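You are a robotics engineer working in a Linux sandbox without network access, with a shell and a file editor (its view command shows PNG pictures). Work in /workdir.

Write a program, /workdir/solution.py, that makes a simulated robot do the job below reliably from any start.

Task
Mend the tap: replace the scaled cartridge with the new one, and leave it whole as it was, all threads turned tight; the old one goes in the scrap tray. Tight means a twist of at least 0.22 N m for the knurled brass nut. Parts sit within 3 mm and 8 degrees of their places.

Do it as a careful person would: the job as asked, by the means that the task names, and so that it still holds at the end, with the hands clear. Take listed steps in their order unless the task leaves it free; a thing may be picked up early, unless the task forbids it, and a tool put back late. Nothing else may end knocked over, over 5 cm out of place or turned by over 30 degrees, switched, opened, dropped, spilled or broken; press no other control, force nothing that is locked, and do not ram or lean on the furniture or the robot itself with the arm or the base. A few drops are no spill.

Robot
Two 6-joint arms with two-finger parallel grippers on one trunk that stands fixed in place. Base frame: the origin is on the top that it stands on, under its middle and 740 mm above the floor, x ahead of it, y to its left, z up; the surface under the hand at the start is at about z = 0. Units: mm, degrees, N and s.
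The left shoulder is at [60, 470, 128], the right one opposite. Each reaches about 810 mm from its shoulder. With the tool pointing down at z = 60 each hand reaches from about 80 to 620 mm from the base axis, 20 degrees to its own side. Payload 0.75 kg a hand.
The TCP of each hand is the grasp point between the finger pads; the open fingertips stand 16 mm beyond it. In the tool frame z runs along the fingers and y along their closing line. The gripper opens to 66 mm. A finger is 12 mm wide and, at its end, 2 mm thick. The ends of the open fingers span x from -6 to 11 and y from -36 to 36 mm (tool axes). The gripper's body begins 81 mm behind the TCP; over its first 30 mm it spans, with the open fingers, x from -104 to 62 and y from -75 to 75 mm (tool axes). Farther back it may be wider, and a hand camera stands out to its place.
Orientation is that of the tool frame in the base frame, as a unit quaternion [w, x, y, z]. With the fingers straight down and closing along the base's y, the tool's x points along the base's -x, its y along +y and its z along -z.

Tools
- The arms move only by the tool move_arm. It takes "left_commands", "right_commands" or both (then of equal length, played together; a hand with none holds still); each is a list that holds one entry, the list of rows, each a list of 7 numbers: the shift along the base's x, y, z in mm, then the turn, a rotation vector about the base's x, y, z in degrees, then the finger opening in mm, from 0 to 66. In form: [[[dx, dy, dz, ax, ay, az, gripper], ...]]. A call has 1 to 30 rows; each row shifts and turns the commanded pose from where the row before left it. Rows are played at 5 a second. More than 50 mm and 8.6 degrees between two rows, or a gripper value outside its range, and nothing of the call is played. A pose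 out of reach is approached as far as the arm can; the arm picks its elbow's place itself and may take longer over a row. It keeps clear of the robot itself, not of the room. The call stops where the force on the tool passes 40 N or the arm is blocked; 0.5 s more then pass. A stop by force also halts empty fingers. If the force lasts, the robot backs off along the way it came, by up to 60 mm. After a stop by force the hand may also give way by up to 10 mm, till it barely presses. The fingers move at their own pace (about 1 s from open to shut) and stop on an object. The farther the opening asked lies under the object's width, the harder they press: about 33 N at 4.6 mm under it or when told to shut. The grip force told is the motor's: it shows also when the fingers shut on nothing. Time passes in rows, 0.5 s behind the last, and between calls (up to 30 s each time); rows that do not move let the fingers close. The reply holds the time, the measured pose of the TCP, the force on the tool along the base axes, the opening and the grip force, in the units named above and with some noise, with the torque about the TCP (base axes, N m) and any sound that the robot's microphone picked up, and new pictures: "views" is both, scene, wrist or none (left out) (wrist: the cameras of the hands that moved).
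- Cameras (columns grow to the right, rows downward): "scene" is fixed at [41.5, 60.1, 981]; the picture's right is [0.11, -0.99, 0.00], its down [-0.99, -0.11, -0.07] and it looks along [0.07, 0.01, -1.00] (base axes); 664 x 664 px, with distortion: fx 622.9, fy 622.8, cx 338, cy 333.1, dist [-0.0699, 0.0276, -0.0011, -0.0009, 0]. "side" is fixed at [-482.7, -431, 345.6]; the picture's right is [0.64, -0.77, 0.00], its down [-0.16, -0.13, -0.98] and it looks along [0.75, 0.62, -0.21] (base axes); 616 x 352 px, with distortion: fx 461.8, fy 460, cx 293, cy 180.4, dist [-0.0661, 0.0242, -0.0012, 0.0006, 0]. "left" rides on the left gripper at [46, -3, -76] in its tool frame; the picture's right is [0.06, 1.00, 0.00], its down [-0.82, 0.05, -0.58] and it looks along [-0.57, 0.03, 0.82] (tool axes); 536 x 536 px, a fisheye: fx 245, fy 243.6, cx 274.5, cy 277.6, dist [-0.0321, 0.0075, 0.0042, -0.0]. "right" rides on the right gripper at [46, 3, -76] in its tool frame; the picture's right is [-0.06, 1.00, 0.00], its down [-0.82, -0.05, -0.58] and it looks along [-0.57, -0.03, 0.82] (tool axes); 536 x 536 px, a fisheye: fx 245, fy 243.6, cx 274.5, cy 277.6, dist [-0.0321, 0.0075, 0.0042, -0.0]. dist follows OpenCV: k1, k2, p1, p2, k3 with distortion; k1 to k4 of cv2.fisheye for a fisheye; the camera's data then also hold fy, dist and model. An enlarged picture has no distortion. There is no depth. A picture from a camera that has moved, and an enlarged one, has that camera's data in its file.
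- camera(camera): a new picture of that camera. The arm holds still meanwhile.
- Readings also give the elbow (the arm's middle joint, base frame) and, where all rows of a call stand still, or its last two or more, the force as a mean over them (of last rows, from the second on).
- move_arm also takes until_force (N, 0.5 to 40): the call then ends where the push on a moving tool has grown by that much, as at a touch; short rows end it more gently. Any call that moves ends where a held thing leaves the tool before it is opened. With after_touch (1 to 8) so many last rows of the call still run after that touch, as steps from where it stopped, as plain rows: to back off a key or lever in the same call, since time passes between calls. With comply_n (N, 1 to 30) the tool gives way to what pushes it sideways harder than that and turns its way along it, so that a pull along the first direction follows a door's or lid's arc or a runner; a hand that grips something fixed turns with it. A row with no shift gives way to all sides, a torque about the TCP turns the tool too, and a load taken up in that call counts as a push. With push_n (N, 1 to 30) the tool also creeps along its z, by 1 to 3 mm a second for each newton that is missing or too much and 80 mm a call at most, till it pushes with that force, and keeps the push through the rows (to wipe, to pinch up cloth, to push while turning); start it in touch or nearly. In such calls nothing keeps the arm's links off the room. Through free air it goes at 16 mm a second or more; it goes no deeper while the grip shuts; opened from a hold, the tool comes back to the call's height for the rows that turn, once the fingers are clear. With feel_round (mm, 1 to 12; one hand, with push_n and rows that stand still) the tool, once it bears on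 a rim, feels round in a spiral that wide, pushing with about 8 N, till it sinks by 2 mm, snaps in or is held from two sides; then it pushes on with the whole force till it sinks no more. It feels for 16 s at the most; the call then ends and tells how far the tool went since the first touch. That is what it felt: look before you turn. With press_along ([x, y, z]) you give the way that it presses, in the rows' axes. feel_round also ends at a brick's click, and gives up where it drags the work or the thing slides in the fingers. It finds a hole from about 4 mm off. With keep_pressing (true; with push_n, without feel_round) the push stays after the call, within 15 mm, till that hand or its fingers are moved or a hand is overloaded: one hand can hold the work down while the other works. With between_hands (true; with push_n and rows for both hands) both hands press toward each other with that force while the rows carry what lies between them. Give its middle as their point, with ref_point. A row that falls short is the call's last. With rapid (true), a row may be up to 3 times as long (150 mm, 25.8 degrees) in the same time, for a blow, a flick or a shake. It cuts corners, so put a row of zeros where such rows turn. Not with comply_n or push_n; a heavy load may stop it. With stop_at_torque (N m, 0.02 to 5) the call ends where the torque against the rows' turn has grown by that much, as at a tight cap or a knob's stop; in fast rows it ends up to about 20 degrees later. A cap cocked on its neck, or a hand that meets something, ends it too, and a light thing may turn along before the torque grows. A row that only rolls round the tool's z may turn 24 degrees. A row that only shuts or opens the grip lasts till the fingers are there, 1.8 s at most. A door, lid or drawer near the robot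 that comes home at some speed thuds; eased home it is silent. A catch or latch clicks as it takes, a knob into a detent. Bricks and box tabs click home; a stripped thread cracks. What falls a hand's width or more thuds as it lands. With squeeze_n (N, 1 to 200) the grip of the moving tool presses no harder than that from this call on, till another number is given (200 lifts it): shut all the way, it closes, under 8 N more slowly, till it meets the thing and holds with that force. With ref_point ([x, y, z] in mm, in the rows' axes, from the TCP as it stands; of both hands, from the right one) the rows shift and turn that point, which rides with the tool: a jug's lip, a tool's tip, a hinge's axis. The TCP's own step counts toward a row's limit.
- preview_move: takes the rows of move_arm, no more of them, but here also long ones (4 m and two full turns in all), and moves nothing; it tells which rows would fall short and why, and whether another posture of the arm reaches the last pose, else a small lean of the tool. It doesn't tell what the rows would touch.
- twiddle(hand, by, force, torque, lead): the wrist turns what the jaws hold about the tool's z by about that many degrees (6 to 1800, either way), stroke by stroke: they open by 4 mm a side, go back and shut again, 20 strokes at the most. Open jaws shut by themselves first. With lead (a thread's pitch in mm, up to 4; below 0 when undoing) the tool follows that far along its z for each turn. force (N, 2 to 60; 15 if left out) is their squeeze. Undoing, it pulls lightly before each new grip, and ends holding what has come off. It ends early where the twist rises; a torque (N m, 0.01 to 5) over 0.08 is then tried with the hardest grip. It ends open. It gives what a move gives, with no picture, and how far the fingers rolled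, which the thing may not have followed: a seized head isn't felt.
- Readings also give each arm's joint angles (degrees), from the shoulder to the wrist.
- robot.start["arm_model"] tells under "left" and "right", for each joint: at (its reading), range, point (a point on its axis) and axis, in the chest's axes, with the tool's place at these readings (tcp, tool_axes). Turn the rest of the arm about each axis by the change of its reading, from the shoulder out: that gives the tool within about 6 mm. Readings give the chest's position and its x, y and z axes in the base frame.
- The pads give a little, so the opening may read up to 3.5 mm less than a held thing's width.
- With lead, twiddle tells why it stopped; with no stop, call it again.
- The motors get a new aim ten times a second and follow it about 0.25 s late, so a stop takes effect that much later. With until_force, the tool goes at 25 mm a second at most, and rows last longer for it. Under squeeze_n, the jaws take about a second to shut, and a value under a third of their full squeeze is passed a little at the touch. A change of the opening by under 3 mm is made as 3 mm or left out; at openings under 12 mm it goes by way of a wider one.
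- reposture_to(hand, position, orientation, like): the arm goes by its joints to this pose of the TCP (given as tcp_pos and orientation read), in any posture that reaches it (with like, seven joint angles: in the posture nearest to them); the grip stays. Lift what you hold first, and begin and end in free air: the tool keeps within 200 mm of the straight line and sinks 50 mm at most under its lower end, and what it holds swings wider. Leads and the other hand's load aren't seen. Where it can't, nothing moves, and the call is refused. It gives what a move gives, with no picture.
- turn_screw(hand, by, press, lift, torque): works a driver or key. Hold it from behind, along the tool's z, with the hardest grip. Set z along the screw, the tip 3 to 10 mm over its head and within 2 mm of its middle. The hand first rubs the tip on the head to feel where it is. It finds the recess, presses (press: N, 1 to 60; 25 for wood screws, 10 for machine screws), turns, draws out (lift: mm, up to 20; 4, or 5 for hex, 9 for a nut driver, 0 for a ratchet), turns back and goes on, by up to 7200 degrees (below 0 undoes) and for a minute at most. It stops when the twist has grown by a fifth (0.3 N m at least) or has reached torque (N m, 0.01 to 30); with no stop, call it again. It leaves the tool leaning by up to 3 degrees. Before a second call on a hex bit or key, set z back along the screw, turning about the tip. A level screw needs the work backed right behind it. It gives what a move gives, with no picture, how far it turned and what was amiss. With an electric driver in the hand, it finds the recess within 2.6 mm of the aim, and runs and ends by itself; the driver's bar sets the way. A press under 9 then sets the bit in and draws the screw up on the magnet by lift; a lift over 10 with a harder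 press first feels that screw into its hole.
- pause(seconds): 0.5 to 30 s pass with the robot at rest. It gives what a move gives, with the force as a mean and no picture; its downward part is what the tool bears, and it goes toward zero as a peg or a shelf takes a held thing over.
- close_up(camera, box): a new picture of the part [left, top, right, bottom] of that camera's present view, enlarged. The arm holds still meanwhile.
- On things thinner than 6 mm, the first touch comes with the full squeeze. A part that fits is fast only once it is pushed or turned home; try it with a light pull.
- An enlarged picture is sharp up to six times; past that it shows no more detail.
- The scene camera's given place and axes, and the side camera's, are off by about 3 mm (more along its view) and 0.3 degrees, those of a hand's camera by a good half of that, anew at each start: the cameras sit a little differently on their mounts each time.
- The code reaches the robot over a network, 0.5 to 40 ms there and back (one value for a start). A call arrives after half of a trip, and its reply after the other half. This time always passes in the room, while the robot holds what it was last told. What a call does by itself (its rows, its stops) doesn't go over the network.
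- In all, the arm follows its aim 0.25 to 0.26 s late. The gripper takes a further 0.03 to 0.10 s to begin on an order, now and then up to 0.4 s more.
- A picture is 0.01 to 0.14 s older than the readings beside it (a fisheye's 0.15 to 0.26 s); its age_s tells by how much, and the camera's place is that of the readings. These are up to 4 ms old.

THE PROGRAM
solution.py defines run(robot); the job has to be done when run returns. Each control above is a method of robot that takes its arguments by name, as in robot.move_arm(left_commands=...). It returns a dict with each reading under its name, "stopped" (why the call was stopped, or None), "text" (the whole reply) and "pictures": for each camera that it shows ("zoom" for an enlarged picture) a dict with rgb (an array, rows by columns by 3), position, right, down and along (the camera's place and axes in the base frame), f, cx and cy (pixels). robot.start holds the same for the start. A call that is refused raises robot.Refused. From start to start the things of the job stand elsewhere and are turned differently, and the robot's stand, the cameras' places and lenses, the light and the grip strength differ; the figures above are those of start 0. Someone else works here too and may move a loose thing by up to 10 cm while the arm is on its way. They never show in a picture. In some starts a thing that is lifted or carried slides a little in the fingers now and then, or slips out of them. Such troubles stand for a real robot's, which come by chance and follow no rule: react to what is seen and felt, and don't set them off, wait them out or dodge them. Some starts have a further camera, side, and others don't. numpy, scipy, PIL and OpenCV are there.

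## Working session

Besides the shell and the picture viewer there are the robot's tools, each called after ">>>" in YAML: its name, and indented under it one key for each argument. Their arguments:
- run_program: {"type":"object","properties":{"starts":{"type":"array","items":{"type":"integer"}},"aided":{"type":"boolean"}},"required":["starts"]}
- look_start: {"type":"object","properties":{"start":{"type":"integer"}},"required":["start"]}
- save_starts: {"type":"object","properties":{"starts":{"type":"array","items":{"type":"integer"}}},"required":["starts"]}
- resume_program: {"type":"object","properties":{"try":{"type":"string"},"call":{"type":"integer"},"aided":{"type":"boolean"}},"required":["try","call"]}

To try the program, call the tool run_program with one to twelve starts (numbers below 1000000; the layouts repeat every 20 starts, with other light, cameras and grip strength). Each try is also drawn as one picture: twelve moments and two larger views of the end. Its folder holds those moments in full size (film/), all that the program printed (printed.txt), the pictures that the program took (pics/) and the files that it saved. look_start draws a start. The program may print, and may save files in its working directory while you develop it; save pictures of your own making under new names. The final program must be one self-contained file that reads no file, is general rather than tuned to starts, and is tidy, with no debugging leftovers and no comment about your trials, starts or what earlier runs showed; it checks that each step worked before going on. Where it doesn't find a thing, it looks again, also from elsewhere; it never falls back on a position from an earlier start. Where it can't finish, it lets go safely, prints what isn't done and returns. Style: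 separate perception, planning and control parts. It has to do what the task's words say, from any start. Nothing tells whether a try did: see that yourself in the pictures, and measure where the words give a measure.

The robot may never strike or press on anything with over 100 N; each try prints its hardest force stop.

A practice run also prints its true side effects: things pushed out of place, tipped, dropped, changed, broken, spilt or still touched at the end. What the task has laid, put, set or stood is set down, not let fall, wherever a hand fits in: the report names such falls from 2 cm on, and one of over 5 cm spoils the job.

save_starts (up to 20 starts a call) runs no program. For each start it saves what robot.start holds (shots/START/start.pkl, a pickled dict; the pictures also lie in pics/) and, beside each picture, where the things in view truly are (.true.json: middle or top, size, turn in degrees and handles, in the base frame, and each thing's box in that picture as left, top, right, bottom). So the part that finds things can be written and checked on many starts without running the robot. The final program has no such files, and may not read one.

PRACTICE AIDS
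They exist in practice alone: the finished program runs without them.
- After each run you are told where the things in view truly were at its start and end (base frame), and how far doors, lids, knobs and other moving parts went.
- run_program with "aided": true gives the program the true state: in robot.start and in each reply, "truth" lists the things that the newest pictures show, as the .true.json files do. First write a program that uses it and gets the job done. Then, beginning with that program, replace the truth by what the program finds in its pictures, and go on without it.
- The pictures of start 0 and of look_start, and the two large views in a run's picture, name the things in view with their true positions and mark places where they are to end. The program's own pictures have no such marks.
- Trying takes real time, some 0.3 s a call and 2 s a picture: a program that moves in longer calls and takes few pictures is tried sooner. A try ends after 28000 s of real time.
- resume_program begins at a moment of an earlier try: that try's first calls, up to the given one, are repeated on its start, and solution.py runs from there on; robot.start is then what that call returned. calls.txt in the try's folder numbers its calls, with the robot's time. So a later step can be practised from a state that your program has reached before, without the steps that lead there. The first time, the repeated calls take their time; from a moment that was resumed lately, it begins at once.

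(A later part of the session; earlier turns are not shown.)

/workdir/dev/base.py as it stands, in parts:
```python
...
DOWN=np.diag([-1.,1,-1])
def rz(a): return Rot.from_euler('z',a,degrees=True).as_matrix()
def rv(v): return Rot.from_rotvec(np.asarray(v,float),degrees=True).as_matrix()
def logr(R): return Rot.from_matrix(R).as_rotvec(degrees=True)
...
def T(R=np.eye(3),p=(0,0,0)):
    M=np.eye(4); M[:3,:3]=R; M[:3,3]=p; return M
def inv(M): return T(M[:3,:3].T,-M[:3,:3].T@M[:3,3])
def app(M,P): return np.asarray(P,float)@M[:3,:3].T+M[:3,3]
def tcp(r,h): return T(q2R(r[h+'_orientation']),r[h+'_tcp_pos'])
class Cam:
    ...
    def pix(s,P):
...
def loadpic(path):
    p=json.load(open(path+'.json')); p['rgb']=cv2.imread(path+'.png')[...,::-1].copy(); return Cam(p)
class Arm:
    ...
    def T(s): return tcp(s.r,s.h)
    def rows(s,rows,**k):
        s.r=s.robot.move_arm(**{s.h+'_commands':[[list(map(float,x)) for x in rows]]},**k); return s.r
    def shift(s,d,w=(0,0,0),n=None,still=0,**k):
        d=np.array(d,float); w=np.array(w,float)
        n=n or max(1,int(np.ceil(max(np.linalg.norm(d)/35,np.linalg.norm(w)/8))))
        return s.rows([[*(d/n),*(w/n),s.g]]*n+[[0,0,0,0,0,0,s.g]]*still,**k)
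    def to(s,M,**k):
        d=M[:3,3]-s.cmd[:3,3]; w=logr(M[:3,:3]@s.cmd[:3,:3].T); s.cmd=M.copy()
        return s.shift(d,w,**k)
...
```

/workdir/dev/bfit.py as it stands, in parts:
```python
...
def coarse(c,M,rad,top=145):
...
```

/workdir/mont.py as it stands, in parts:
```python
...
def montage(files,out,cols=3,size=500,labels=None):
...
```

View /workdir/view/b.png

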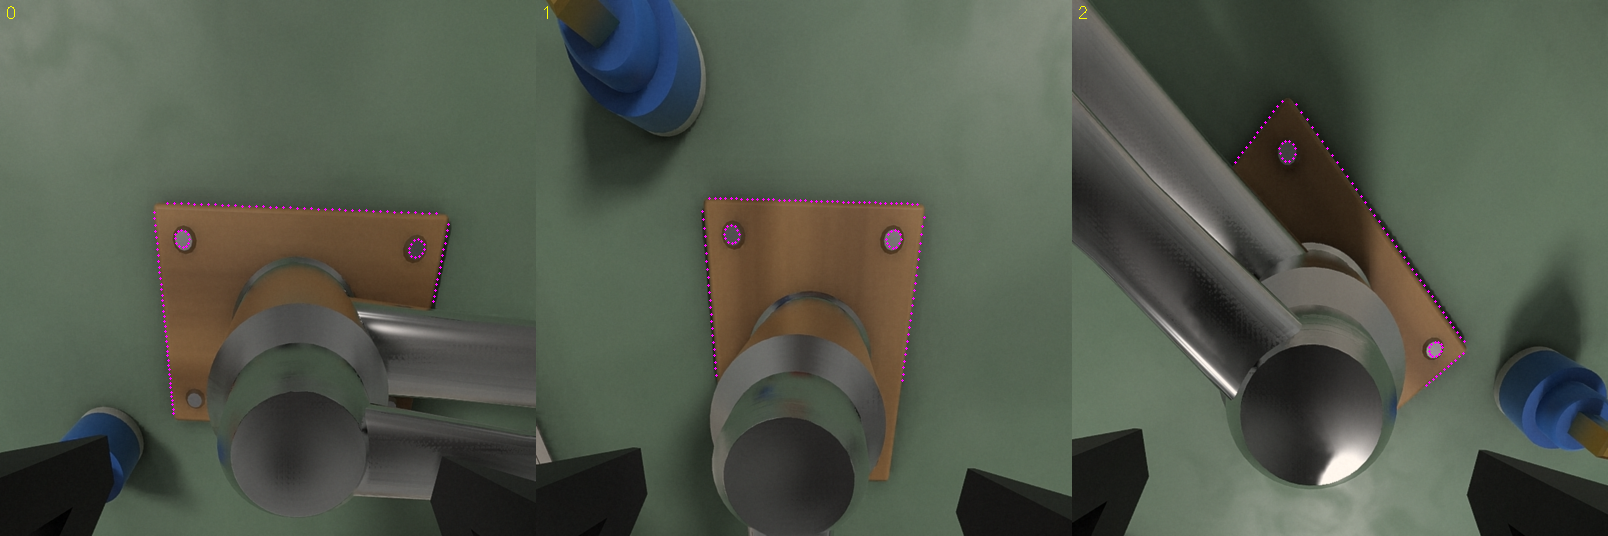

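```bash
cd /workdir/dev; cat > efit.py <<'E'
from base import *
from scipy.ndimage import map_coordinates
def expm(x): return T(rv(x[3:]),x[:3])
def logm(M): return np.r_[M[:3,3],logr(M[:3,:3])]
ANY,WARM,BLUE,RED,GREY,DARK=range(6)
CUES=np.array([[0,0,0],[1,-.3,-.7],[-.8,-.2,1],[1,-.8,-.2],[0,0,0],[-.33,-.33,-.33]])
class Rim:
    def __init__(s,r,z,cue=ANY,at=(0,0),n=60,sign=1,name=None): s.r,s.z,s.cue,s.at,s.n,s.sign,s.name=r,z,cue,at,n,sign,name
    def trace(s,eye):
        a=np.linspace(0,2*np.pi,s.n,endpoint=False); u=np.c_[np.cos(a),np.sin(a),0*a]
        return u*s.r+[*s.at,s.z],np.c_[-u[:,1],u[:,0],0*a],u*s.sign
class Wall:
    def __init__(s,r,z0,z1,cue=ANY,n=10,name=None): s.r,s.z0,s.z1,s.cue,s.n,s.name=r,z0,z1,cue,n,name
    def trace(s,eye):
        d=np.hypot(*eye[:2])
        if d<s.r*1.05: return [np.zeros((0,3))]*3
        a=np.repeat(np.arctan2(eye[1],eye[0])+np.array([-1,1])*np.arccos(s.r/d),s.n); u=np.c_[np.cos(a),np.sin(a),0*a]
        p=u*s.r; p[:,2]=np.tile(np.linspace(s.z0,s.z1,s.n),2)
        return p,np.tile([0,0,1.],(2*s.n,1)),u
class Side:
    def __init__(s,ax,sg,h,l,z0,z1,cue,n=30,name=None): s.__dict__.update(locals())
    def trace(s,eye):
        p=np.zeros((s.n,3)); p[:,s.ax]=s.sg*s.h; p[:,1-s.ax]=np.linspace(-.93,.93,s.n)*s.l; p[:,2]=s.z0 if eye[s.ax]*s.sg>s.h else s.z1
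        t=np.zeros((s.n,3)); t[:,1-s.ax]=1; o=np.zeros((s.n,3)); o[:,s.ax]=s.sg
        return p,t,o
def lathe(zs,ro,ri=None):
    def f(Q):
        r=np.hypot(Q[...,0],Q[...,1]); z=Q[...,2]
        m=r<np.interp(z,zs,ro,-1,-1)-0.4
        return m&(z<zs[-1]-0.3) if ri is None else m&(r>np.interp(z,zs,ri)+0.4)&(z<zs[-1]-0.3)
    return f
def box(lo,hi): return lambda Q:((Q>lo)&(Q<hi)).all(-1)
class Model:
    def __init__(s,edges,solids): s.edges,s.solids=edges,solids
    def __add__(s,o): return Model(s.edges+o.edges,s.solids+o.solids)
    def outline(s,eye,extra=()):
        tr=[e.trace(eye) for e in s.edges]; P,Tn,O=[np.concatenate(x) for x in zip(*tr)]
        g=np.concatenate([np.full(len(t[0]),i) for i,t in enumerate(tr)])
        d=eye-P; L=np.linalg.norm(d,axis=1); st=np.r_[np.arange(.6,10,.6),np.arange(10,200,2.)]
        Q=P+(d/L[:,None])*np.minimum(st[:,None],L)[...,None]; ok=np.ones(len(P),bool)
        for f in list(s.solids)+list(extra): ok&=~f(Q).any(0)
        return P[ok],Tn[ok],O[ok],g[ok]
def smooth(c):
    if not hasattr(c,'sm'): c.sm=cv2.GaussianBlur(c.rgb.astype(np.float32),(0,0),0.7)
    return c.sm
def peaks(c,uv,n,cue,reach,K=4):
    R=int(np.ceil(reach.max()))+3; s=np.arange(-R,R+.1,.5); t=np.c_[-n[:,1],n[:,0]]
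    pr=0
    for k in(-1.5,0,1.5):
        G=(uv[:,None]+s[None,:,None]*n[:,None]+k*t[:,None]).astype(np.float32)
        pr=pr+cv2.remap(smooth(c),G[...,0],G[...,1],cv2.INTER_LINEAR,borderMode=cv2.BORDER_REPLICATE)/3
    lum=pr.mean(-1); lo=cv2.blur(lum,(13,1))+12
    gr=(pr[:,:-4]-pr[:,4:])/lo[:,2:-2,None]; s=s[2:-2]; gl=gr.mean(-1)
    mag=np.sqrt(gl**2+6*((gr-gl[...,None])**2).sum(-1))
    ch=pr/(lum[...,None]+12); dch=((ch[:,:-4]-ch[:,4:])*CUES[cue][:,None]).sum(-1)
    col=np.isin(cue,(WARM,BLUE,RED))[:,None]
    mag=np.where(col,np.maximum(dch,0),mag); mag=np.where((cue==DARK)[:,None],np.maximum(-gl,0),mag)
    a,b,e=mag[:,:-2],mag[:,1:-1],mag[:,2:]; s=s[1:-1]
    v=np.where((b>a)&(b>=e)&(abs(s)<=reach[:,None]),b,0); i=np.argsort(-v,1)[:,:K]; tk=lambda x:np.take_along_axis(x,i,1)
    pos=s[i]+.25*np.clip((tk(a)-tk(e))/(tk(a)-2*tk(b)+tk(e)-1e-9),-1,1); v=tk(v)
    return pos,v**2/(v**2+0.07**2)
def gather(cams,model,M,cov,extra=(),floor=2.,cap=22):
    eye=inv(M)[:3,3]; P,Tn,O,g=model.outline(eye,extra); cue=np.array([e.cue for e in model.edges])[g]; out=[]
    for c in cams:
        f=lambda X:c.pix(app(M,X)); uv=f(P); H,W=c.rgb.shape[:2]
        ok=(uv>3).all(1)&(uv<[W-4,H-4]).all(1)&(app(M,P)[:,2]>10)
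        if c.model=='fisheye': ok&=np.linalg.norm(uv-c.c,axis=1)<262
        if not ok.any(): continue
        p,uv=P[ok],uv[ok]; t=f(p+.05*Tn[ok])-uv; t/=np.linalg.norm(t,axis=1)[:,None]+1e-12; n=np.c_[-t[:,1],t[:,0]]
        n*=np.where(((f(p+.05*O[ok])-uv)*n).sum(1)<0,-1,1)[:,None]
        G=np.stack([((f(p+.01*e)-uv)*n).sum(1)/.01 for e in np.eye(3)],1); J=np.c_[G,np.radians(np.cross(p,G))]
        reach=np.clip(2.5*np.sqrt(((J@cov)*J).sum(1)),floor,cap)
        pos,st=peaks(c,uv,n,cue[ok],reach); out.append((J,pos,st,g[ok],O[ok],uv,n))
    return [np.concatenate(x) for x in zip(*out)] if out else None
def solve(J,pos,st,e0,info,starts,sigs,noise=1.0):
    X=starts
    for sg in sigs:
        r=pos[None]-(X@J.T)[...,None]; l=st[None]*np.exp(-.5*(r/sg)**2); w=l/(l.sum(-1,keepdims=True)+0.15)
        W=w.sum(-1)/max(noise,sg)**2; b=(w*pos[None]).sum(-1)/max(noise,sg)**2
        H=np.einsum('mi,ij,ik->mjk',W,J,J,optimize=True)+info; X=np.linalg.solve(H,(b@J-info@e0)[...,None])[...,0]
    r=pos[None]-(X@J.T)[...,None]; l=(st[None]*np.exp(-.5*(r/sg)**2)).max(-1); d=X+e0
    k=np.argmax(l.sum(1)-((d@info)*d).sum(1)); return X[k],H[k]-info,l[k]
def fit(cams,model,M,cov,extra=(),tries=48):
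    M0=M; info=np.linalg.inv(cov); rng=np.random.default_rng(0); search=cov
    for rnd in range(3):
        D=gather(cams,model,M,search,extra,floor=(4,4,2.5)[rnd])
        if D is None: return M,np.zeros((6,6)),0,None
        st=np.vstack([np.zeros(6),rng.multivariate_normal(np.zeros(6),search,tries if rnd==0 else 8)]) if rnd<2 else np.zeros((1,6))
        x,H,l=solve(*D[:3],logm(inv(M0)@M),info,st,[(5,4,3,3,2,2,1.5,1.5,1,1,1),(2,2,1.5,1,1,.8,.8),(1,.8,.7,.7,.7)][rnd])
        M=M@expm(x); search=np.linalg.inv(H/25+info)
    return M,H,l.mean(),D
def draw(c,model,M,S=1,im=None,col=(255,0,255),extra=()):
    if im is None: im=cv2.resize(c.rgb[...,::-1],None,fx=S,fy=S,interpolation=cv2.INTER_CUBIC)
    P=model.outline(inv(M)[:3,3],extra)[0]
    for u in c.pix(app(M,P)):
        if np.all(abs(u)<5000): cv2.circle(im,tuple(np.round(((u+.5)*S-.5)*8).astype(int)),6,col,-1,cv2.LINE_AA,3)
    return im
def bundle(views,fixed=(),prior=0.05):
    """views: (cams, model, M). Prints the radial and height corrections of each named edge."""
    names=sorted({e.name for _,m,_ in views for e in m.edges if e.name}); n=len(names); rows=[]
    for v,(cams,m,M) in enumerate(views):
        J,pos,st,g,O,uv,nn=gather(cams,m,M,np.eye(6)*1e-4,floor=3); A=np.zeros((len(J),2*n+6*len(views))); A[:,2*n+6*v:2*n+6*v+6]=J
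        for i,e in enumerate(m.edges):
            if e.name:
                k=names.index(e.name); s=g==i; A[s,2*k]=(J[s,:3]*O[s]).sum(1)*getattr(e,'sign',1); A[s,2*k+1]=J[s,2]
        rows.append((A,pos,st))
    A,pos,st=[np.concatenate(x) for x in zip(*rows)]; info=np.eye(A.shape[1])*prior
    for f in fixed: info[2*names.index(f[0])+f[1],2*names.index(f[0])+f[1]]=1e6
    x=np.zeros(A.shape[1])
    for sg in(2,1.5,1.5,1,1,1,.7,.7,.7,.5,.5):
        r=pos-(A@x)[:,None]; l=st*np.exp(-.5*(r/sg)**2); w=l/(l.sum(-1,keepdims=True)+0.15); W=w.sum(1)
        H=A.T@(A*W[:,None])+info; x=np.linalg.solve(H,A.T@(w*pos).sum(1))
    sd=np.sqrt(np.diag(np.linalg.inv(H)))*.5
    for k,nm in enumerate(names):
        s=A[:,2*k]!=0; print(f'{nm:10s} dr {x[2*k]:6.2f} ±{sd[2*k]:.2f} dz {x[2*k+1]:6.2f} ±{sd[2*k+1]:.2f} support {l.max(1)[s].mean():.2f} n {s.sum()}')
    return dict(zip(names,x[:2*n].reshape(-1,2))),x[2*n:].reshape(-1,6)
E
cat > models.py <<'E'
from efit import *
BOARD=Model([Side(0,s,44.6,59.6,.4,7.6,WARM,name='bx') for s in(-1,1)]+[Side(1,s,59.6,44.6,.4,7.6,WARM,name='by') for s in(-1,1)]
  +[Rim(3,11,ANY,(i*33,j*48),10,name='screw') for i in(-1,1) for j in(-1,1)]+[Rim(28,8,ANY,name='flange')],
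  [lathe([8,58],[26,26]),lambda Q:(abs(Q[...,0])<17)&(Q[...,1]>0)&(Q[...,1]<125)&(abs(Q[...,2]-38-.2*Q[...,1])<16)])
DOME=Model([Rim(26,107,name='dome_sh')],[lathe([58,107,116],[26,26,18])])
LEVER=Model([Rim(16.5,145,name='lev_top'),Rim(20,117,name='lev_bot')],[lathe([117,139,145],[20,20,16.5]),box([-14,12,128],[14,88,157])])
E
cat > t1.py <<'E'
import bfit
from models import *
import sys; sys.path.insert(0,'..'); import mont
np.set_printoptions(precision=2,suppress=True,linewidth=150)
D=pickle.load(open(sys.argv[1],'rb')); tap=T(p=[*D['tap'][:2],0]); ims=[]; m=BOARD+DOME+LEVER; V=[]
for d in D['data']:
    f,z=Cam(d['fish']),Cam(d['zoom']); M=inv(f.T)@tap
    M=bfit.coarse(f,M,7); M,H,sup,_=fit([f],m,M,np.diag([3,3,6,3,3,2.])**2); out=[]
    for cams in([f],[z]):
        M2,H,sup,_=fit(cams,m,M,np.diag([1,1,2,1,1,1.])**2); Tc=tap@inv(M2); Tt=tcp(d['r'],'left'); Tt_true=Tc@inv(f.T)@Tt
        out.append(f"{Tt_true[:3,3]-Tt[:3,3]} {logr(Tc[:3,:3]@f.T[:3,:3].T)} {sup:.2f}")
    print(d['tag'],' | '.join(out)); ims.append(draw(z,m,M2)); V.append(([z],m,M2))
bundle(V,[('dome_sh',0),('bx',1),('by',0)])
mont.montage([ims[1],ims[11],ims[15]],'../view/b.png',3,536)
E
python3 t1.py ../runs/004_start4/data.pkl
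```

```text
(0, 0, 220, 0) [-1.62 -6.81 -1.38] [-0.98 -2.36 -1.54] 0.66 | [-2.29 -6.69 -2.32] [-1.21 -2.35 -1.56] 0.58
(0, 0, 180, 0) [-1.84 -6.78 -0.13] [-0.86 -2.45 -1.67] 0.59 | [ 0.14 -6.79 -1.89] [-1.11 -1.59 -1.69] 0.52
(30, 0, 180, 0) [-1.82 -5.63 -2.46] [-1.11 -2.57 -1.75] 0.65 | [ 0.28 -5.92 -2.04] [-1.15 -1.69 -1.69] 0.58
(0, 0, 180, 0) [-1.99 -6.7   0.14] [-0.86 -2.5  -1.77] 0.56 | [ 0.02 -6.52 -1.8 ] [-1.14 -1.62 -1.71] 0.53
(-30, 0, 180, 0) [-1.1  -7.29 -1.3 ] [-0.84 -1.97 -1.64] 0.57 | [-2.6  -6.62 -1.76] [-1.25 -2.17 -1.69] 0.51
(0, 0, 180, 0) [-1.67 -6.36 -0.17] [-0.86 -2.41 -1.74] 0.58 | [ 0.27 -6.25 -1.74] [-1.13 -1.57 -1.69] 0.52
(0, 30, 180, 0) [-1.05 -7.34 -0.82] [-0.67 -2.31 -1.69] 0.61 | [ 0.44 -6.47 -1.79] [-1.12 -1.54 -1.76] 0.56
(0, 0, 180, 0) [-1.73 -6.52 -0.5 ] [-0.85 -2.43 -1.67] 0.58 | [ 0.04 -6.66 -1.85] [-1.06 -1.61 -1.68] 0.52
(0, -30, 180, 0) [-1.83 -6.35 -2.39] [-0.95 -2.32 -1.78] 0.61 | [-2.32 -6.6  -1.88] [-1.09 -2.25 -1.66] 0.52
(0, 0, 180, 0) [-1.8  -6.71 -0.23] [-0.87 -2.4  -1.88] 0.59 | [-2.14 -6.31 -1.68] [-1.18 -2.29 -1.68] 0.53
(0, 0, 180, 45) [-3.1  -4.26 -2.48] [-0.96 -2.3  -1.88] 0.61 | [-3.01 -5.23 -1.79] [-0.96 -2.22 -1.8 ] 0.52
(0, 0, 180, 90) [-4.71 -4.22 -3.92] [-1.07 -1.99 -1.59] 0.61 | [-4.08 -4.85 -2.74] [-1.12 -1.91 -1.81] 0.50
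(0, 0, 180, 0) [-1.92 -7.02 -0.06] [-0.8  -2.44 -1.87] 0.57 | [-2.16 -6.55 -1.69] [-1.15 -2.32 -1.69] 0.52
(0, 0, 180, -45) [-1.92 -9.2  -1.68] [-0.81 -2.5  -1.7 ] 0.62 | [-0.35 -7.93 -1.88] [-1.22 -1.66 -1.66] 0.55
(0, 0, 180, -90) [-3.06 -8.77  0.94] [-1.38 -2.57 -1.41] 0.64 | [-3.73 -6.97  2.76] [-2.01 -2.62 -1.49] 0.64
(0, 0, 180, -135) [-6.05 -9.35 -1.26] [-1.23 -2.25 -1.57] 0.66 | [-6.38 -8.95 -2.  ] [-1.2  -2.39 -1.62] 0.54
(0, 0, 180, -90) [-3.4  -8.36  1.7 ] [-1.63 -2.6  -1.4 ] 0.66 | [-3.97 -7.17  2.85] [-1.98 -2.62 -1.49] 0.65
(0, 0, 180, 0) [-2.02 -6.74  0.08] [-0.81 -2.49 -1.75] 0.56 | [-0.05 -6.56 -1.85] [-1.11 -1.62 -1.73] 0.52
bx         dr   0.39 ±0.02 dz  -0.00 ±0.00 support 0.83 n 636
by         dr   0.00 ±0.00 dz   1.83 ±0.13 support 0.81 n 630
dome_sh    dr   0.00 ±0.00 dz   4.80 ±0.14 support 0.44 n 532
flange     dr   0.93 ±0.02 dz   4.04 ±0.21 support 0.77 n 373
lev_bot    dr  -0.31 ±0.02 dz   4.66 ±0.16 support 0.42 n 363
lev_top    dr  -0.61 ±0.01 dz   3.21 ±0.14 support 0.43 n 752
screw      dr   0.44 ±0.01 dz   0.47 ±0.11 support 0.75 n 476
```

View /workdir/view/b.png

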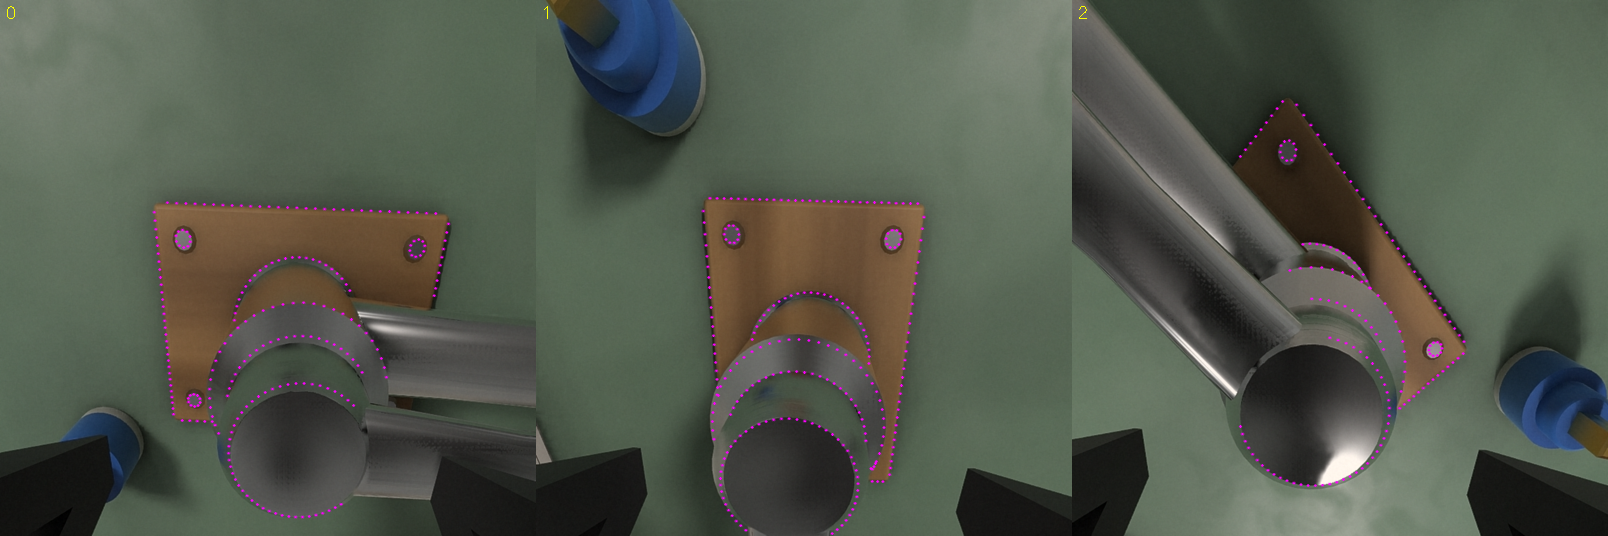

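```bash
cd /workdir/dev; cat >> efit.py <<'E'
def update(models,res):
    done=set()
    for m in models:
        for e in m.edges:
            if e.name in res and id(e) not in done:
                done.add(id(e)); dr,dz=res[e.name]
                if isinstance(e,Rim): e.r+=dr; e.z+=dz
                elif isinstance(e,Wall): e.r+=dr
                elif isinstance(e,Side): e.h+=dr; e.z1+=dz
def show(models):
    seen=set()
    for m in models:
        for e in m.edges:
            if e.name and e.name not in seen:
                seen.add(e.name); print(e.name,*[f'{k}={getattr(e,k):.2f}' for k in('r','z','h','z1') if hasattr(e,k)],end='; ')
    print()
E
sed -i "s/Rim(16.5,145/Rim(15,146/; s/Rim(26,107/Rim(26,108/; s/Rim(28,8/Rim(28.5,10/; s/Rim(3,11/Rim(3.4,11/; s/44.6/45/g; s/59.6/60/g" models.py
cat > t2.py <<'E'
import bfit
from models import *
import sys; sys.path.insert(0,'..'); import mont
np.set_printoptions(precision=2,suppress=True,linewidth=150)
D=pickle.load(open(sys.argv[1],'rb')); tap=T(p=[*D['tap'][:2],0]); m=BOARD+DOME+LEVER
for it in range(3):
  V=[];ims=[]
  for d in D['data']:
    f,z=Cam(d['fish']),Cam(d['zoom']); Tt=tcp(d['r'],'left')
    Tc=T(rv([-1.1,-2.3,-1.7])@Tt[:3,:3],Tt[:3,3]+[-2,-6.5,-1.7])@inv(Tt)@f.T
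    M2,H,sup,_=fit([z],m,inv(Tc)@tap,np.diag([2,2,3,1,1,1.])**2); Tc=tap@inv(M2); Tt_true=Tc@inv(f.T)@Tt
    if it==2: print(d['tag'],f"{Tt_true[:3,3]-Tt[:3,3]} {logr(Tc[:3,:3]@f.T[:3,:3].T)} {sup:.2f}")
    ims.append(draw(z,m,M2)); V.append(([z],m,M2))
  res,_=bundle(V,[('dome_sh',0),('bx',1),('by',1),('by',0),('lev_bot',0)],prior=1); update([m],res); show([m])
mont.montage([ims[1],ims[11],ims[15]],'../view/b.png',3,536)
E
python3 t2.py ../runs/004_start4/data.pkl | tail -36
```

```text
screw      dr   0.06 ±0.01 dz   0.18 ±0.07 support 0.80 n 467
bx h=44.96 z1=7.60; by h=60.00 z1=7.60; screw r=3.46 z=11.18; flange r=28.93 z=11.93; dome_sh r=26.00 z=110.17; lev_top r=15.10 z=148.48; lev_bot r=20.00 z=121.60; 
bx         dr   0.05 ±0.01 dz  -0.00 ±0.00 support 0.81 n 655
by         dr  -0.00 ±0.00 dz  -0.00 ±0.00 support 0.82 n 626
dome_sh    dr   0.00 ±0.00 dz   1.56 ±0.07 support 0.84 n 528
flange     dr  -0.00 ±0.01 dz   0.52 ±0.19 support 0.82 n 370
lev_bot    dr   0.00 ±0.00 dz  -0.42 ±0.13 support 0.03 n 345
lev_top    dr   0.04 ±0.01 dz   1.18 ±0.05 support 0.72 n 801
screw      dr  -0.00 ±0.01 dz   0.05 ±0.07 support 0.79 n 472
bx h=45.00 z1=7.60; by h=60.00 z1=7.60; screw r=3.46 z=11.23; flange r=28.93 z=12.45; dome_sh r=26.00 z=111.73; lev_top r=15.15 z=149.66; lev_bot r=20.00 z=121.18; 
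(0, 0, 220, 0) [ 1.26 -6.1  -1.56] [-1.41 -1.28 -1.54] 0.74
(0, 0, 180, 0) [ 1.08 -6.22 -0.67] [-1.31 -1.12 -1.69] 0.79
(30, 0, 180, 0) [-0.14 -5.86 -0.49] [-1.18 -1.76 -1.68] 0.85
(0, 0, 180, 0) [ 0.92 -5.83 -0.49] [-1.41 -1.14 -1.71] 0.78
(-30, 0, 180, 0) [ 2.26 -6.05  0.13] [-1.51 -0.31 -1.76] 0.64
(0, 0, 180, 0) [ 1.27 -5.7  -0.46] [-1.33 -1.07 -1.7 ] 0.78
(0, 30, 180, 0) [ 1.25 -7.26 -0.11] [-0.82 -1.1  -1.77] 0.76
(0, 0, 180, 0) [ 1.03 -6.02 -0.61] [-1.28 -1.13 -1.68] 0.79
(0, -30, 180, 0) [ 0.9  -4.67 -0.26] [-1.84 -1.06 -1.65] 0.74
(0, 0, 180, 0) [ 1.15 -5.73 -0.37] [-1.43 -1.02 -1.69] 0.77
(0, 0, 180, 45) [-0.67 -2.8  -0.37] [-1.88 -1.31 -1.77] 0.77
(0, 0, 180, 90) [-3.89 -1.85 -0.98] [-2.26 -1.82 -1.73] 0.79
(0, 0, 180, 0) [ 1.14 -5.92 -0.44] [-1.42 -1.04 -1.7 ] 0.77
(0, 0, 180, -45) [ 0.02 -8.95 -0.36] [-0.82 -1.37 -1.68] 0.79
(0, 0, 180, -90) [ -2.69 -10.92  -1.12] [-0.56 -1.93 -1.76] 0.83
(0, 0, 180, -135) [-4.97 -8.4  -0.04] [-1.31 -2.06 -1.64] 0.59
(0, 0, 180, -90) [ -3.17 -11.03  -1.19] [-0.54 -2.   -1.7 ] 0.81
(0, 0, 180, 0) [ 0.86 -5.89 -0.55] [-1.36 -1.15 -1.72] 0.78
bx         dr   0.01 ±0.01 dz  -0.00 ±0.00 support 0.81 n 655
by         dr   0.00 ±0.00 dz   0.00 ±0.00 support 0.82 n 627
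dome_sh    dr   0.00 ±0.00 dz   0.14 ±0.07 support 0.81 n 534
flange     dr   0.01 ±0.01 dz   0.18 ±0.20 support 0.81 n 373
lev_bot    dr   0.00 ±0.00 dz  -0.46 ±0.13 support 0.05 n 346
lev_top    dr  -0.00 ±0.01 dz   0.10 ±0.05 support 0.68 n 802
screw      dr   0.00 ±0.01 dz   0.09 ±0.07 support 0.79 n 474
bx h=45.01 z1=7.60; by h=60.00 z1=7.60; screw r=3.47 z=11.32; flange r=28.94 z=12.63; dome_sh r=26.00 z=111.87; lev_top r=15.14 z=149.75; lev_bot r=20.00 z=120.72; 
```

```bash
cd /workdir/dev; cat > t3.py <<'E'
from models import *
c=loadpic('../runs/003_start0/pics/001_zoom')
m=Model([Rim(26,108,n=90),Rim(20,117,n=90),Rim(20,141,n=90),Rim(15,146,n=90),Wall(26,80,108),Wall(20,117,141)],[])
im=draw(c,m,inv(c.T)@T(p=[121.8,49.3,0]),4)[250:1200,600:1600]
D=pickle.load(open('../runs/004_start4/data.pkl','rb'))['data'][11]; z=Cam(D['zoom']); print(z.f,z.c,Cam(D['fish']).f)
i2=cv2.resize(z.rgb[250:536,130:400,::-1],None,fx=950/286,fy=950/286,interpolation=cv2.INTER_CUBIC)
cv2.imwrite('../view/b.png',np.hstack([im,i2]))
E
python3 t3.py
```

```text
[481.2 481.2] [269.4 576.7] [245.  243.6]
```

View /workdir/view/b.png

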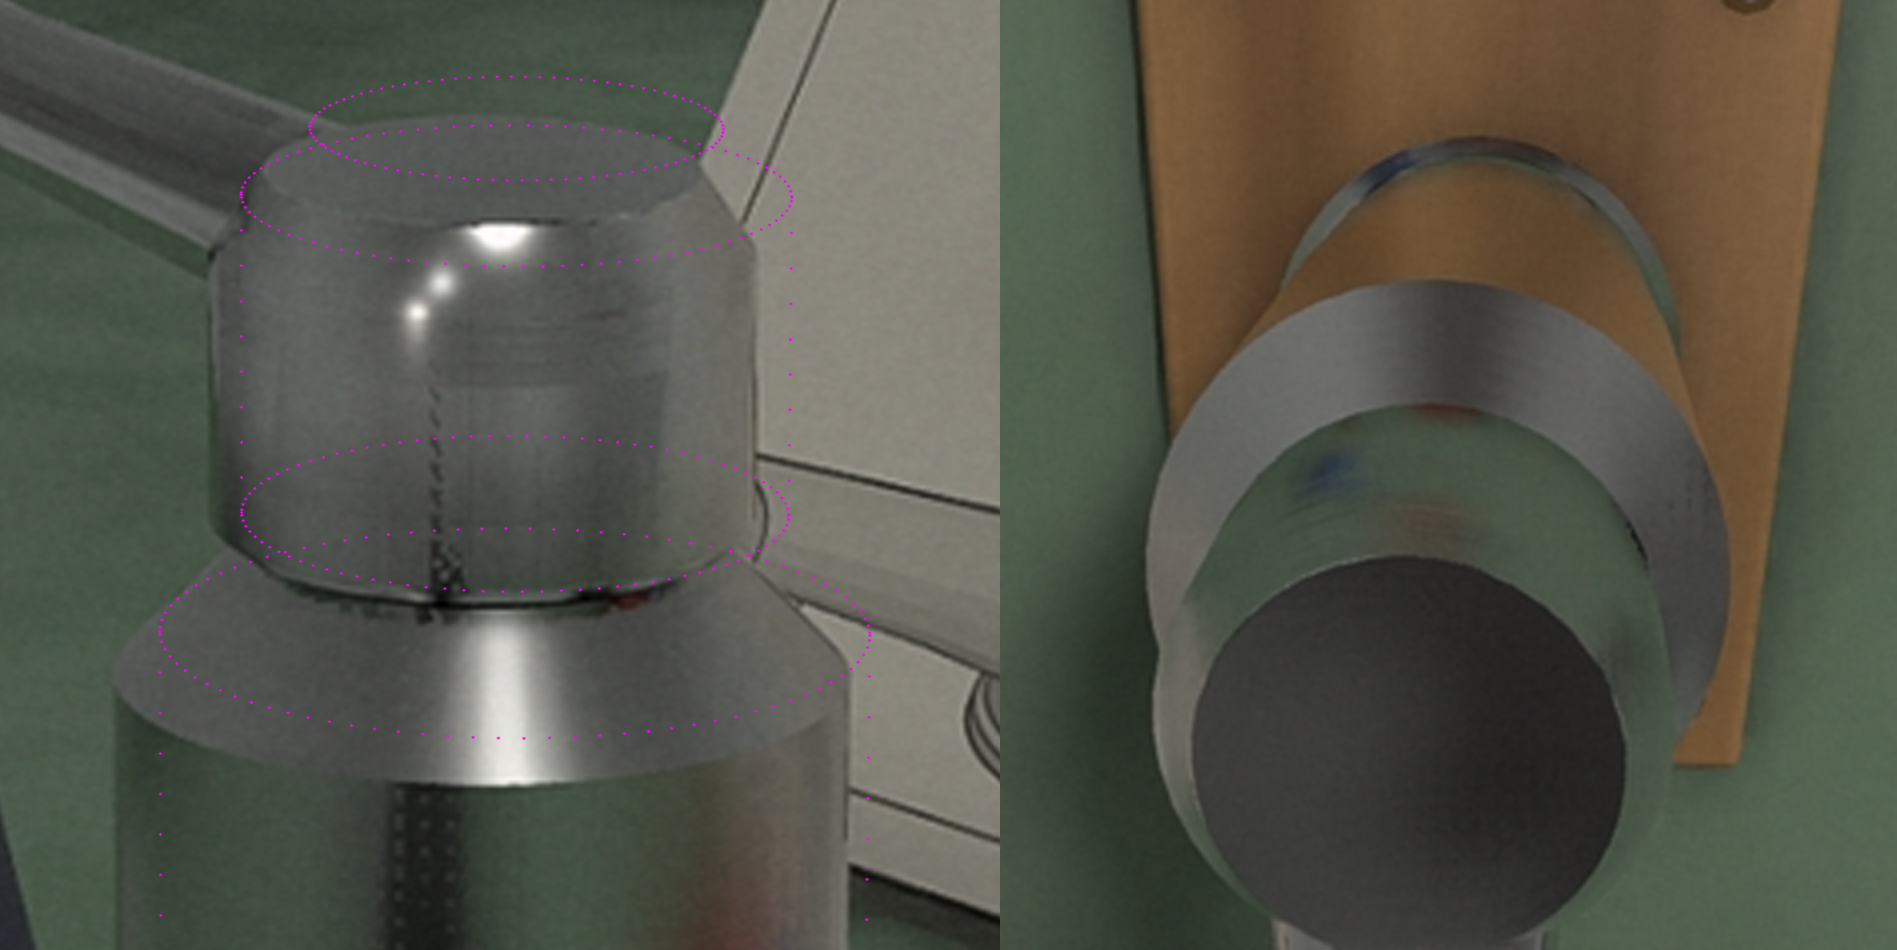

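```bash
cd /workdir/dev; sed -i "s/Rim(15,146/Rim(16,144/; s/Rim(26,108/Rim(27,106/; s/Rim(28.5,10/Rim(29,11/; s/Rim(3.4,11/Rim(3.5,11/; s/Rim(20,117,name/Rim(20,118,name/" models.py; sed -i "s/('dome_sh',0),//" t2.py; python3 t2.py ../runs/004_start4/data.pkl | tail -27
```

```text
bx h=44.97 z1=7.60; by h=60.00 z1=7.60; screw r=3.47 z=11.18; flange r=29.01 z=11.66; dome_sh r=27.00 z=106.88; lev_top r=16.00 z=144.00; lev_bot r=20.00 z=119.16; 
(0, 0, 220, 0) [-1.89 -6.75 -0.59] [-1.2  -2.11 -1.53] 0.91
(0, 0, 180, 0) [-1.82 -6.52 -0.33] [-1.19 -2.06 -1.69] 0.91
(30, 0, 180, 0) [-1.47 -6.15 -0.17] [-1.07 -2.2  -1.69] 0.84
(0, 0, 180, 0) [-1.82 -6.28 -0.38] [-1.23 -2.08 -1.71] 0.91
(-30, 0, 180, 0) [-2.09 -6.51 -0.12] [-1.32 -1.82 -1.7 ] 0.80
(0, 0, 180, 0) [-1.69 -5.98 -0.28] [-1.22 -2.04 -1.7 ] 0.90
(0, 30, 180, 0) [-1.6  -6.19 -0.37] [-1.16 -2.07 -1.78] 0.87
(0, 0, 180, 0) [-1.85 -6.23 -0.38] [-1.19 -2.07 -1.68] 0.91
(0, -30, 180, 0) [-2.02 -6.45 -0.4 ] [-1.24 -2.01 -1.65] 0.89
(0, 0, 180, 0) [-1.83 -6.24 -0.3 ] [-1.23 -2.02 -1.69] 0.91
(0, 0, 180, 45) [-2.86 -4.95 -0.24] [-1.16 -2.03 -1.77] 0.88
(0, 0, 180, 90) [-4.31 -4.65 -0.88] [-1.32 -1.96 -1.77] 0.87
(0, 0, 180, 0) [-1.83 -6.47 -0.3 ] [-1.21 -2.04 -1.7 ] 0.91
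(0, 0, 180, -45) [-2.21 -7.68 -0.27] [-1.22 -2.15 -1.67] 0.88
(0, 0, 180, -90) [-3.32 -8.63 -0.56] [-1.29 -2.19 -1.64] 0.86
(0, 0, 180, -135) [-4.76 -8.31 -0.4 ] [-1.34 -2.   -1.63] 0.82
(0, 0, 180, -90) [-3.63 -8.61 -0.62] [-1.32 -2.2  -1.61] 0.84
(0, 0, 180, 0) [-1.89 -6.3  -0.39] [-1.2  -2.07 -1.72] 0.90
bx         dr   0.00 ±0.01 dz   0.00 ±0.00 support 0.85 n 637
by         dr  -0.00 ±0.00 dz  -0.00 ±0.00 support 0.87 n 636
dome_sh    dr  -0.01 ±0.02 dz   0.04 ±0.11 support 0.86 n 550
flange     dr   0.00 ±0.02 dz   0.04 ±0.18 support 0.79 n 396
lev_bot    dr   0.00 ±0.00 dz   0.07 ±0.15 support 0.78 n 366
lev_top    dr   0.00 ±0.50 dz   0.00 ±0.50 support nan n 0
screw      dr   0.00 ±0.01 dz   0.01 ±0.07 support 0.90 n 474
bx h=44.97 z1=7.60; by h=60.00 z1=7.60; screw r=3.47 z=11.19; flange r=29.01 z=11.71; dome_sh r=27.00 z=106.93; lev_top r=16.00 z=144.00; lev_bot r=20.00 z=119.23; /workdir/dev/efit.py:115: RuntimeWarning: Mean of empty slice.
  s=A[:,2*k]!=0; print(f'{nm:10s} dr {x[2*k]:6.2f} ±{sd[2*k]:.2f} dz {x[2*k+1]:6.2f} ±{sd[2*k+1]:.2f} support {l.max(1)[s].mean():.2f} n {s.sum()}')
numpy/_core/_methods.py:144: RuntimeWarning: invalid value encountered in scalar divide
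  ret = ret.dtype.type(ret / rcount)
```

```bash
cd /workdir/dev; cat >> base.py <<'E'
class Kin:
    IDX=[0,1,3,4,5,6]
    def __init__(s,start,h):
        m=start['arm_model'][h]; i=s.IDX; s.at=np.array(m['at'])[i]; s.pt=np.array(m['point'])[i]+start['chest position']; a=np.array(m['axis'])[i]; s.ax=a/np.linalg.norm(a,axis=1)[:,None]
        s.range=np.array(m['range'])[i]; u,_,v=np.linalg.svd(np.array(m['tool_axes']).T); s.home=T(u@v,np.array(m['tcp'])+start['chest position'])
    def fk(s,q):
        M=np.eye(4); A=[];P=[]
        for a,p,d in zip(s.ax,s.pt,q-s.at):
            A.append(M[:3,:3]@a); P.append(app(M,p)); R=rv(a*d); M=M@T(R,p-R@p)
        M=M@s.home; A=np.array(A); return M,np.vstack([np.radians(np.cross(A,M[:3,3]-np.array(P))).T,A.T])
    def ik(s,M,q):
        q=np.array(q,float)
        for _ in range(30):
            C,J=s.fk(q); e=np.r_[M[:3,3]-C[:3,3],logr(M[:3,:3]@C[:3,:3].T)]; d=np.linalg.solve(J,e); q+=d*min(1,20/abs(d).max()) if abs(d).max()>0 else 0
            if abs(d).max()<1e-4: break
        return q
E
cd ..; cat > solution.py <<'E'
import sys; sys.path.insert(0,'/workdir/dev')
from base import *
def run(robot):
    L=Arm(robot,'left'); R=Arm(robot,'right'); K=Kin(robot.start,'left')
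    R.shift([-60,-200,30]); log=[]
    def rec(tag): log.append(dict(tag=tag,cmd=L.cmd.copy(),r={k:v for k,v in L.r.items() if k not in('pictures','truth')}))
    L.to(T(DOWN,[250,200,260])); M0=T(rz(60)@DOWN,[221,50,210]); L.to(M0,still=3); rec('home')
    q0=K.ik(M0,np.array(L.r['left_joint angles'])[K.IDX])
    for j in range(6):
        for a in list(np.arange(.2,1.7,.2))+list(np.arange(1.4,-1.7,-.2))+list(np.arange(-1.4,0.1,.2)):
            q=q0.copy(); q[j]+=a; L.to(K.fk(q)[0],still=2); rec(('j',j,a))
    rng=np.random.default_rng(0)
    for i in range(8):
        L.to(T(p=rng.normal(0,10,3))@M0); L.to(M0,still=2); rec(('before',i))
        n=(14,28)[i%2]; amp=np.array([1,1.5,-1.5,1,1,1]); rows=[]; prev=M0
        for k in range(n+1):
            w=(1-k/n)*([1,1,-1,-1][k%4] if i<4 else [1,-1][k%2])
            M=K.fk(q0+amp*w)[0]; rows.append([*(M[:3,3]-prev[:3,3]),*logr(M[:3,:3]@prev[:3,:3].T),66]); prev=M
        L.rows(rows); rec(('dither',i))
        L.r=robot.pause(seconds=3); rec(('pause',i))
    pickle.dump(dict(log=log,start=robot.start),open('data.pkl','wb'))
E
```

```text
(no output)
```

>>> run_program:
  starts: [4]
  aided: true

```text
start 4: the program ran to its end; ended at 303 s after 227 calls; force stops 0; side effects: none; picture: runs/005_start4/film.png
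truly, at the start (base frame, mm): cartridge middle [280.0, -47.0, 43.0], turned -145.0 degrees; chrome dome cover middle [221.0, 50.0, 87.0], turned -180.0 degrees; chrome tap lever middle [221.0, 82.0, 135.0], turned -180.0 degrees; scrap tray top [211.0, -273.0, 4.0], turned -92.0 degrees; tap leaflet middle [439.0, 258.0, 133.0], turned -83.0 degrees; scrap tray middle [211.0, -273.0, 15.0], turned -92.0 degrees
truly, at the end (base frame, mm): cartridge middle [280.0, -47.0, 43.0], turned -145.0 degrees; chrome dome cover middle [221.0, 50.0, 87.0], turned -180.0 degrees; chrome tap lever middle [221.0, 82.0, 135.0], turned -180.0 degrees; scrap tray top [211.0, -273.0, 4.0], turned -92.0 degrees; scrap tray middle [211.0, -273.0, 15.0], turned -92.0 degrees; tap leaflet middle [439.0, 258.0, 133.0], turned -83.0 degrees
```

```bash
cd /workdir/dev; python3 -c "import matplotlib; print(matplotlib.__version__)"; cat > t4.py <<'E'
from base import *
import glob
np.set_printoptions(precision=2,suppress=True,linewidth=170)
D=pickle.load(open(sorted(glob.glob('../runs/*/data.pkl'))[-1],'rb')); K=Kin(D['start'],'left')
im=np.full((700,1500,3),255,np.uint8); prev=None; X=[[] for _ in range(6)]
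for d in D['log']:
    r=d['r']; qr=np.array(r['left_joint angles'])[K.IDX]; q=K.ik(tcp(r,'left'),qr); qc=K.ik(d['cmd'],qr); J=K.fk(q)[1]
    tau=np.degrees(J[:3]).T@r['left_wrist_force']/1000+J[3:].T@r['left_wrist_torque']
    if d['tag']=='home': q0=qc; print(q-qr)
    if d['tag'][0]=='j':
        j=d['tag'][1]; p=(int(250+500*(j%3)+(qc-q0)[j]*120),int(175+350*(j//3)-(q-q0)[j]*70)); cv2.circle(im,p,2,(0,0,255),-1)
        if prev and prev[0]==j: cv2.line(im,prev[1],p,(255,0,0))
        prev=(j,p); X[j].append(((qc-q)[j],tau[j]))
    else: print(d['tag'],qc-q,tcp(r,'left')[:3,3]-d['cmd'][:3,3],tau)
for j in range(6):
    x=np.array(X[j]); c=np.polyfit(x[:,0],x[:,1],1); print(j,'lag range',x[:,0].min().round(2),x[:,0].max().round(2),'Nm/deg,off',c,np.std(x[:,1]-np.polyval(c,x[:,0])))
    cx,cy=250+500*(j%3),175+350*(j//3); cv2.line(im,(cx-200,cy+117),(cx+200,cy-117),(150,150,150))
cv2.imwrite('../view/b.png',im)
E
python3 t4.py
```

```text
[-0.05  0.01 -0.    0.02  0.08 -0.11]
home [-0.42 -0.19 -0.01  1.21 -0.92 -0.1 ] [-0.2  3.1 -1.5] [-0.74  0.74  2.13 -0.35  1.33 -0.07]
('before', 0) [-0.55 -0.79  0.99  1.15 -0.97 -0.23] [ 0. -1. -1.] [-0.02 -0.71 -1.4  -0.03 -0.75 -0.02]
('dither', 0) [-0.7  -0.94  1.08  1.19 -1.38 -0.37] [-1.3 -0.5 -1.7] [-0.26 -0.03 -0.56 -0.1  -0.42 -0.01]
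('pause', 0) [-0.7  -0.92  1.03  1.19 -1.35 -0.37] [-1.3 -0.4 -1.8] [ 0.17 -0.43 -0.84  0.09 -0.43 -0.  ]
('before', 1) [-0.67 -1.53  1.36  1.13 -1.41 -0.35] [-0.7 -2.  -4.9] [-0.33  0.01 -1.74 -0.12 -1.43  0.03]
('dither', 1) [-0.49 -0.99  1.07  1.34 -1.12 -0.31] [ 1.1 -0.6 -2.1] [ 0.21 -0.37 -0.72  0.07 -0.43 -0.01]
('pause', 1) [-0.5  -0.93  0.96  1.34 -1.07 -0.33] [ 0.9 -0.4 -2.2] [-0.05  0.3  -0.52 -0.04 -0.66 -0.02]
('before', 2) [-0.33 -0.52  0.47  1.44 -1.12 -0.14] [ 1.7  2.4 -1.5] [-0.2   0.99  2.11 -0.11  1.15 -0.07]
('dither', 2) [-0.66 -1.21  0.84  1.28 -1.01 -0.34] [-0.4 -1.1 -5. ] [ 0.34 -0.27 -1.05  0.19 -0.74 -0.  ]
('pause', 2) [-0.66 -1.17  0.82  1.28 -1.03 -0.33] [-0.4 -0.9 -4.8] [ 0.13 -0.22 -1.12  0.11 -0.81  0.05]
('before', 3) [-0.9  -1.21  1.03  1.29 -1.09 -0.73] [-2.  -2.1 -4.1] [-0.39 -0.13 -0.98 -0.16 -0.73  0.03]
('dither', 3) [-0.56 -1.    0.79  1.21 -0.92 -0.34] [ 0.1 -0.8 -3.7] [-0.29 -0.39 -1.36 -0.18 -0.89 -0.  ]
('pause', 3) [-0.55 -1.02  0.8   1.19 -1.02 -0.33] [ 0.  -0.5 -3.8] [ 0.15 -0.82 -1.64 -0.   -0.9  -0.01]
('before', 4) [-0.5  -0.22 -0.02  1.11 -0.75 -0.44] [-0.9  2.2 -1.8] [-0.04  0.55  1.99  0.01  1.3   0.06]
('dither', 4) [-0.56 -1.01  0.93  1.28 -1.3  -0.64] [ 0.   0.1 -3. ] [-0.02  0.31  0.68 -0.04  0.41 -0.03]
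('pause', 4) [-0.58 -0.94  0.87  1.3  -1.19 -0.6 ] [ 0.   0.  -2.8] [ 0.02  0.24  0.32 -0.03  0.15  0.01]
('before', 5) [-0.93 -1.04  0.98  1.29 -1.21 -1.01] [-2.5 -1.4 -3. ] [ 0.23  0.56  0.39  0.11 -0.05  0.06]
('dither', 5) [-0.6  -1.23  0.84  1.34 -1.34 -0.42] [-0.1  0.2 -5.2] [-0.15  0.76  0.65 -0.03  0.11 -0.  ]
('pause', 5) [-0.62 -1.19  0.91  1.36 -1.34 -0.45] [-0.2  0.  -4.5] [-0.25  0.37  0.34 -0.1   0.07 -0.01]
('before', 6) [-0.45 -0.42  0.43  1.44 -1.18 -0.27] [ 0.6  2.5 -0.9] [-0.27  0.47  1.86 -0.11  1.3  -0.04]
('dither', 6) [-0.74 -1.16  0.9   1.36 -1.37 -0.41] [-1.1 -0.2 -4.3] [0.12 0.29 0.3  0.06 0.09 0.04]
('pause', 6) [-0.68 -1.18  0.99  1.24 -1.41 -0.35] [-1.  -0.3 -4. ] [-0.26  0.73  0.1  -0.06 -0.29  0.02]
('before', 7) [-0.45 -1.92  1.46  1.32 -1.39 -0.27] [ 1.9 -2.  -7.4] [ 0.06 -0.3  -2.03  0.01 -1.53 -0.05]
('dither', 7) [-0.64 -1.21  0.93  1.26 -1.21 -0.47] [-0.4 -0.7 -4.6] [ 0.04  0.12  0.22 -0.03  0.08 -0.01]
('pause', 7) [-0.64 -1.22  1.02  1.26 -1.29 -0.47] [-0.4 -0.7 -4.2] [ 0.22  0.66  0.09  0.05 -0.32  0.02]
0 lag range -0.98 -0.14 Nm/deg,off [-0.34 -0.17] 0.2046505236721025
1 lag range -1.91 -0.07 Nm/deg,off [-0.28 -0.21] 0.3617287011133069
2 lag range 0.37 1.43 Nm/deg,off [-1.53  1.56] 0.8510441415854558
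3 lag range 0.84 1.65 Nm/deg,off [-0.03  0.04] 0.10253912540615677
4 lag range -1.73 -0.65 Nm/deg,off [-1.47 -1.9 ] 0.2695193208330527
5 lag range -1.19 -0.0 Nm/deg,off [-0.11 -0.06] 0.030787512581267502Traceback (most recent call last):
  File "<string>", line 1, in <module>
    import matplotlib; print(matplotlib.__version__)
    ^^^^^^^^^^^^^^^^^
ModuleNotFoundError: No module named 'matplotlib'
```

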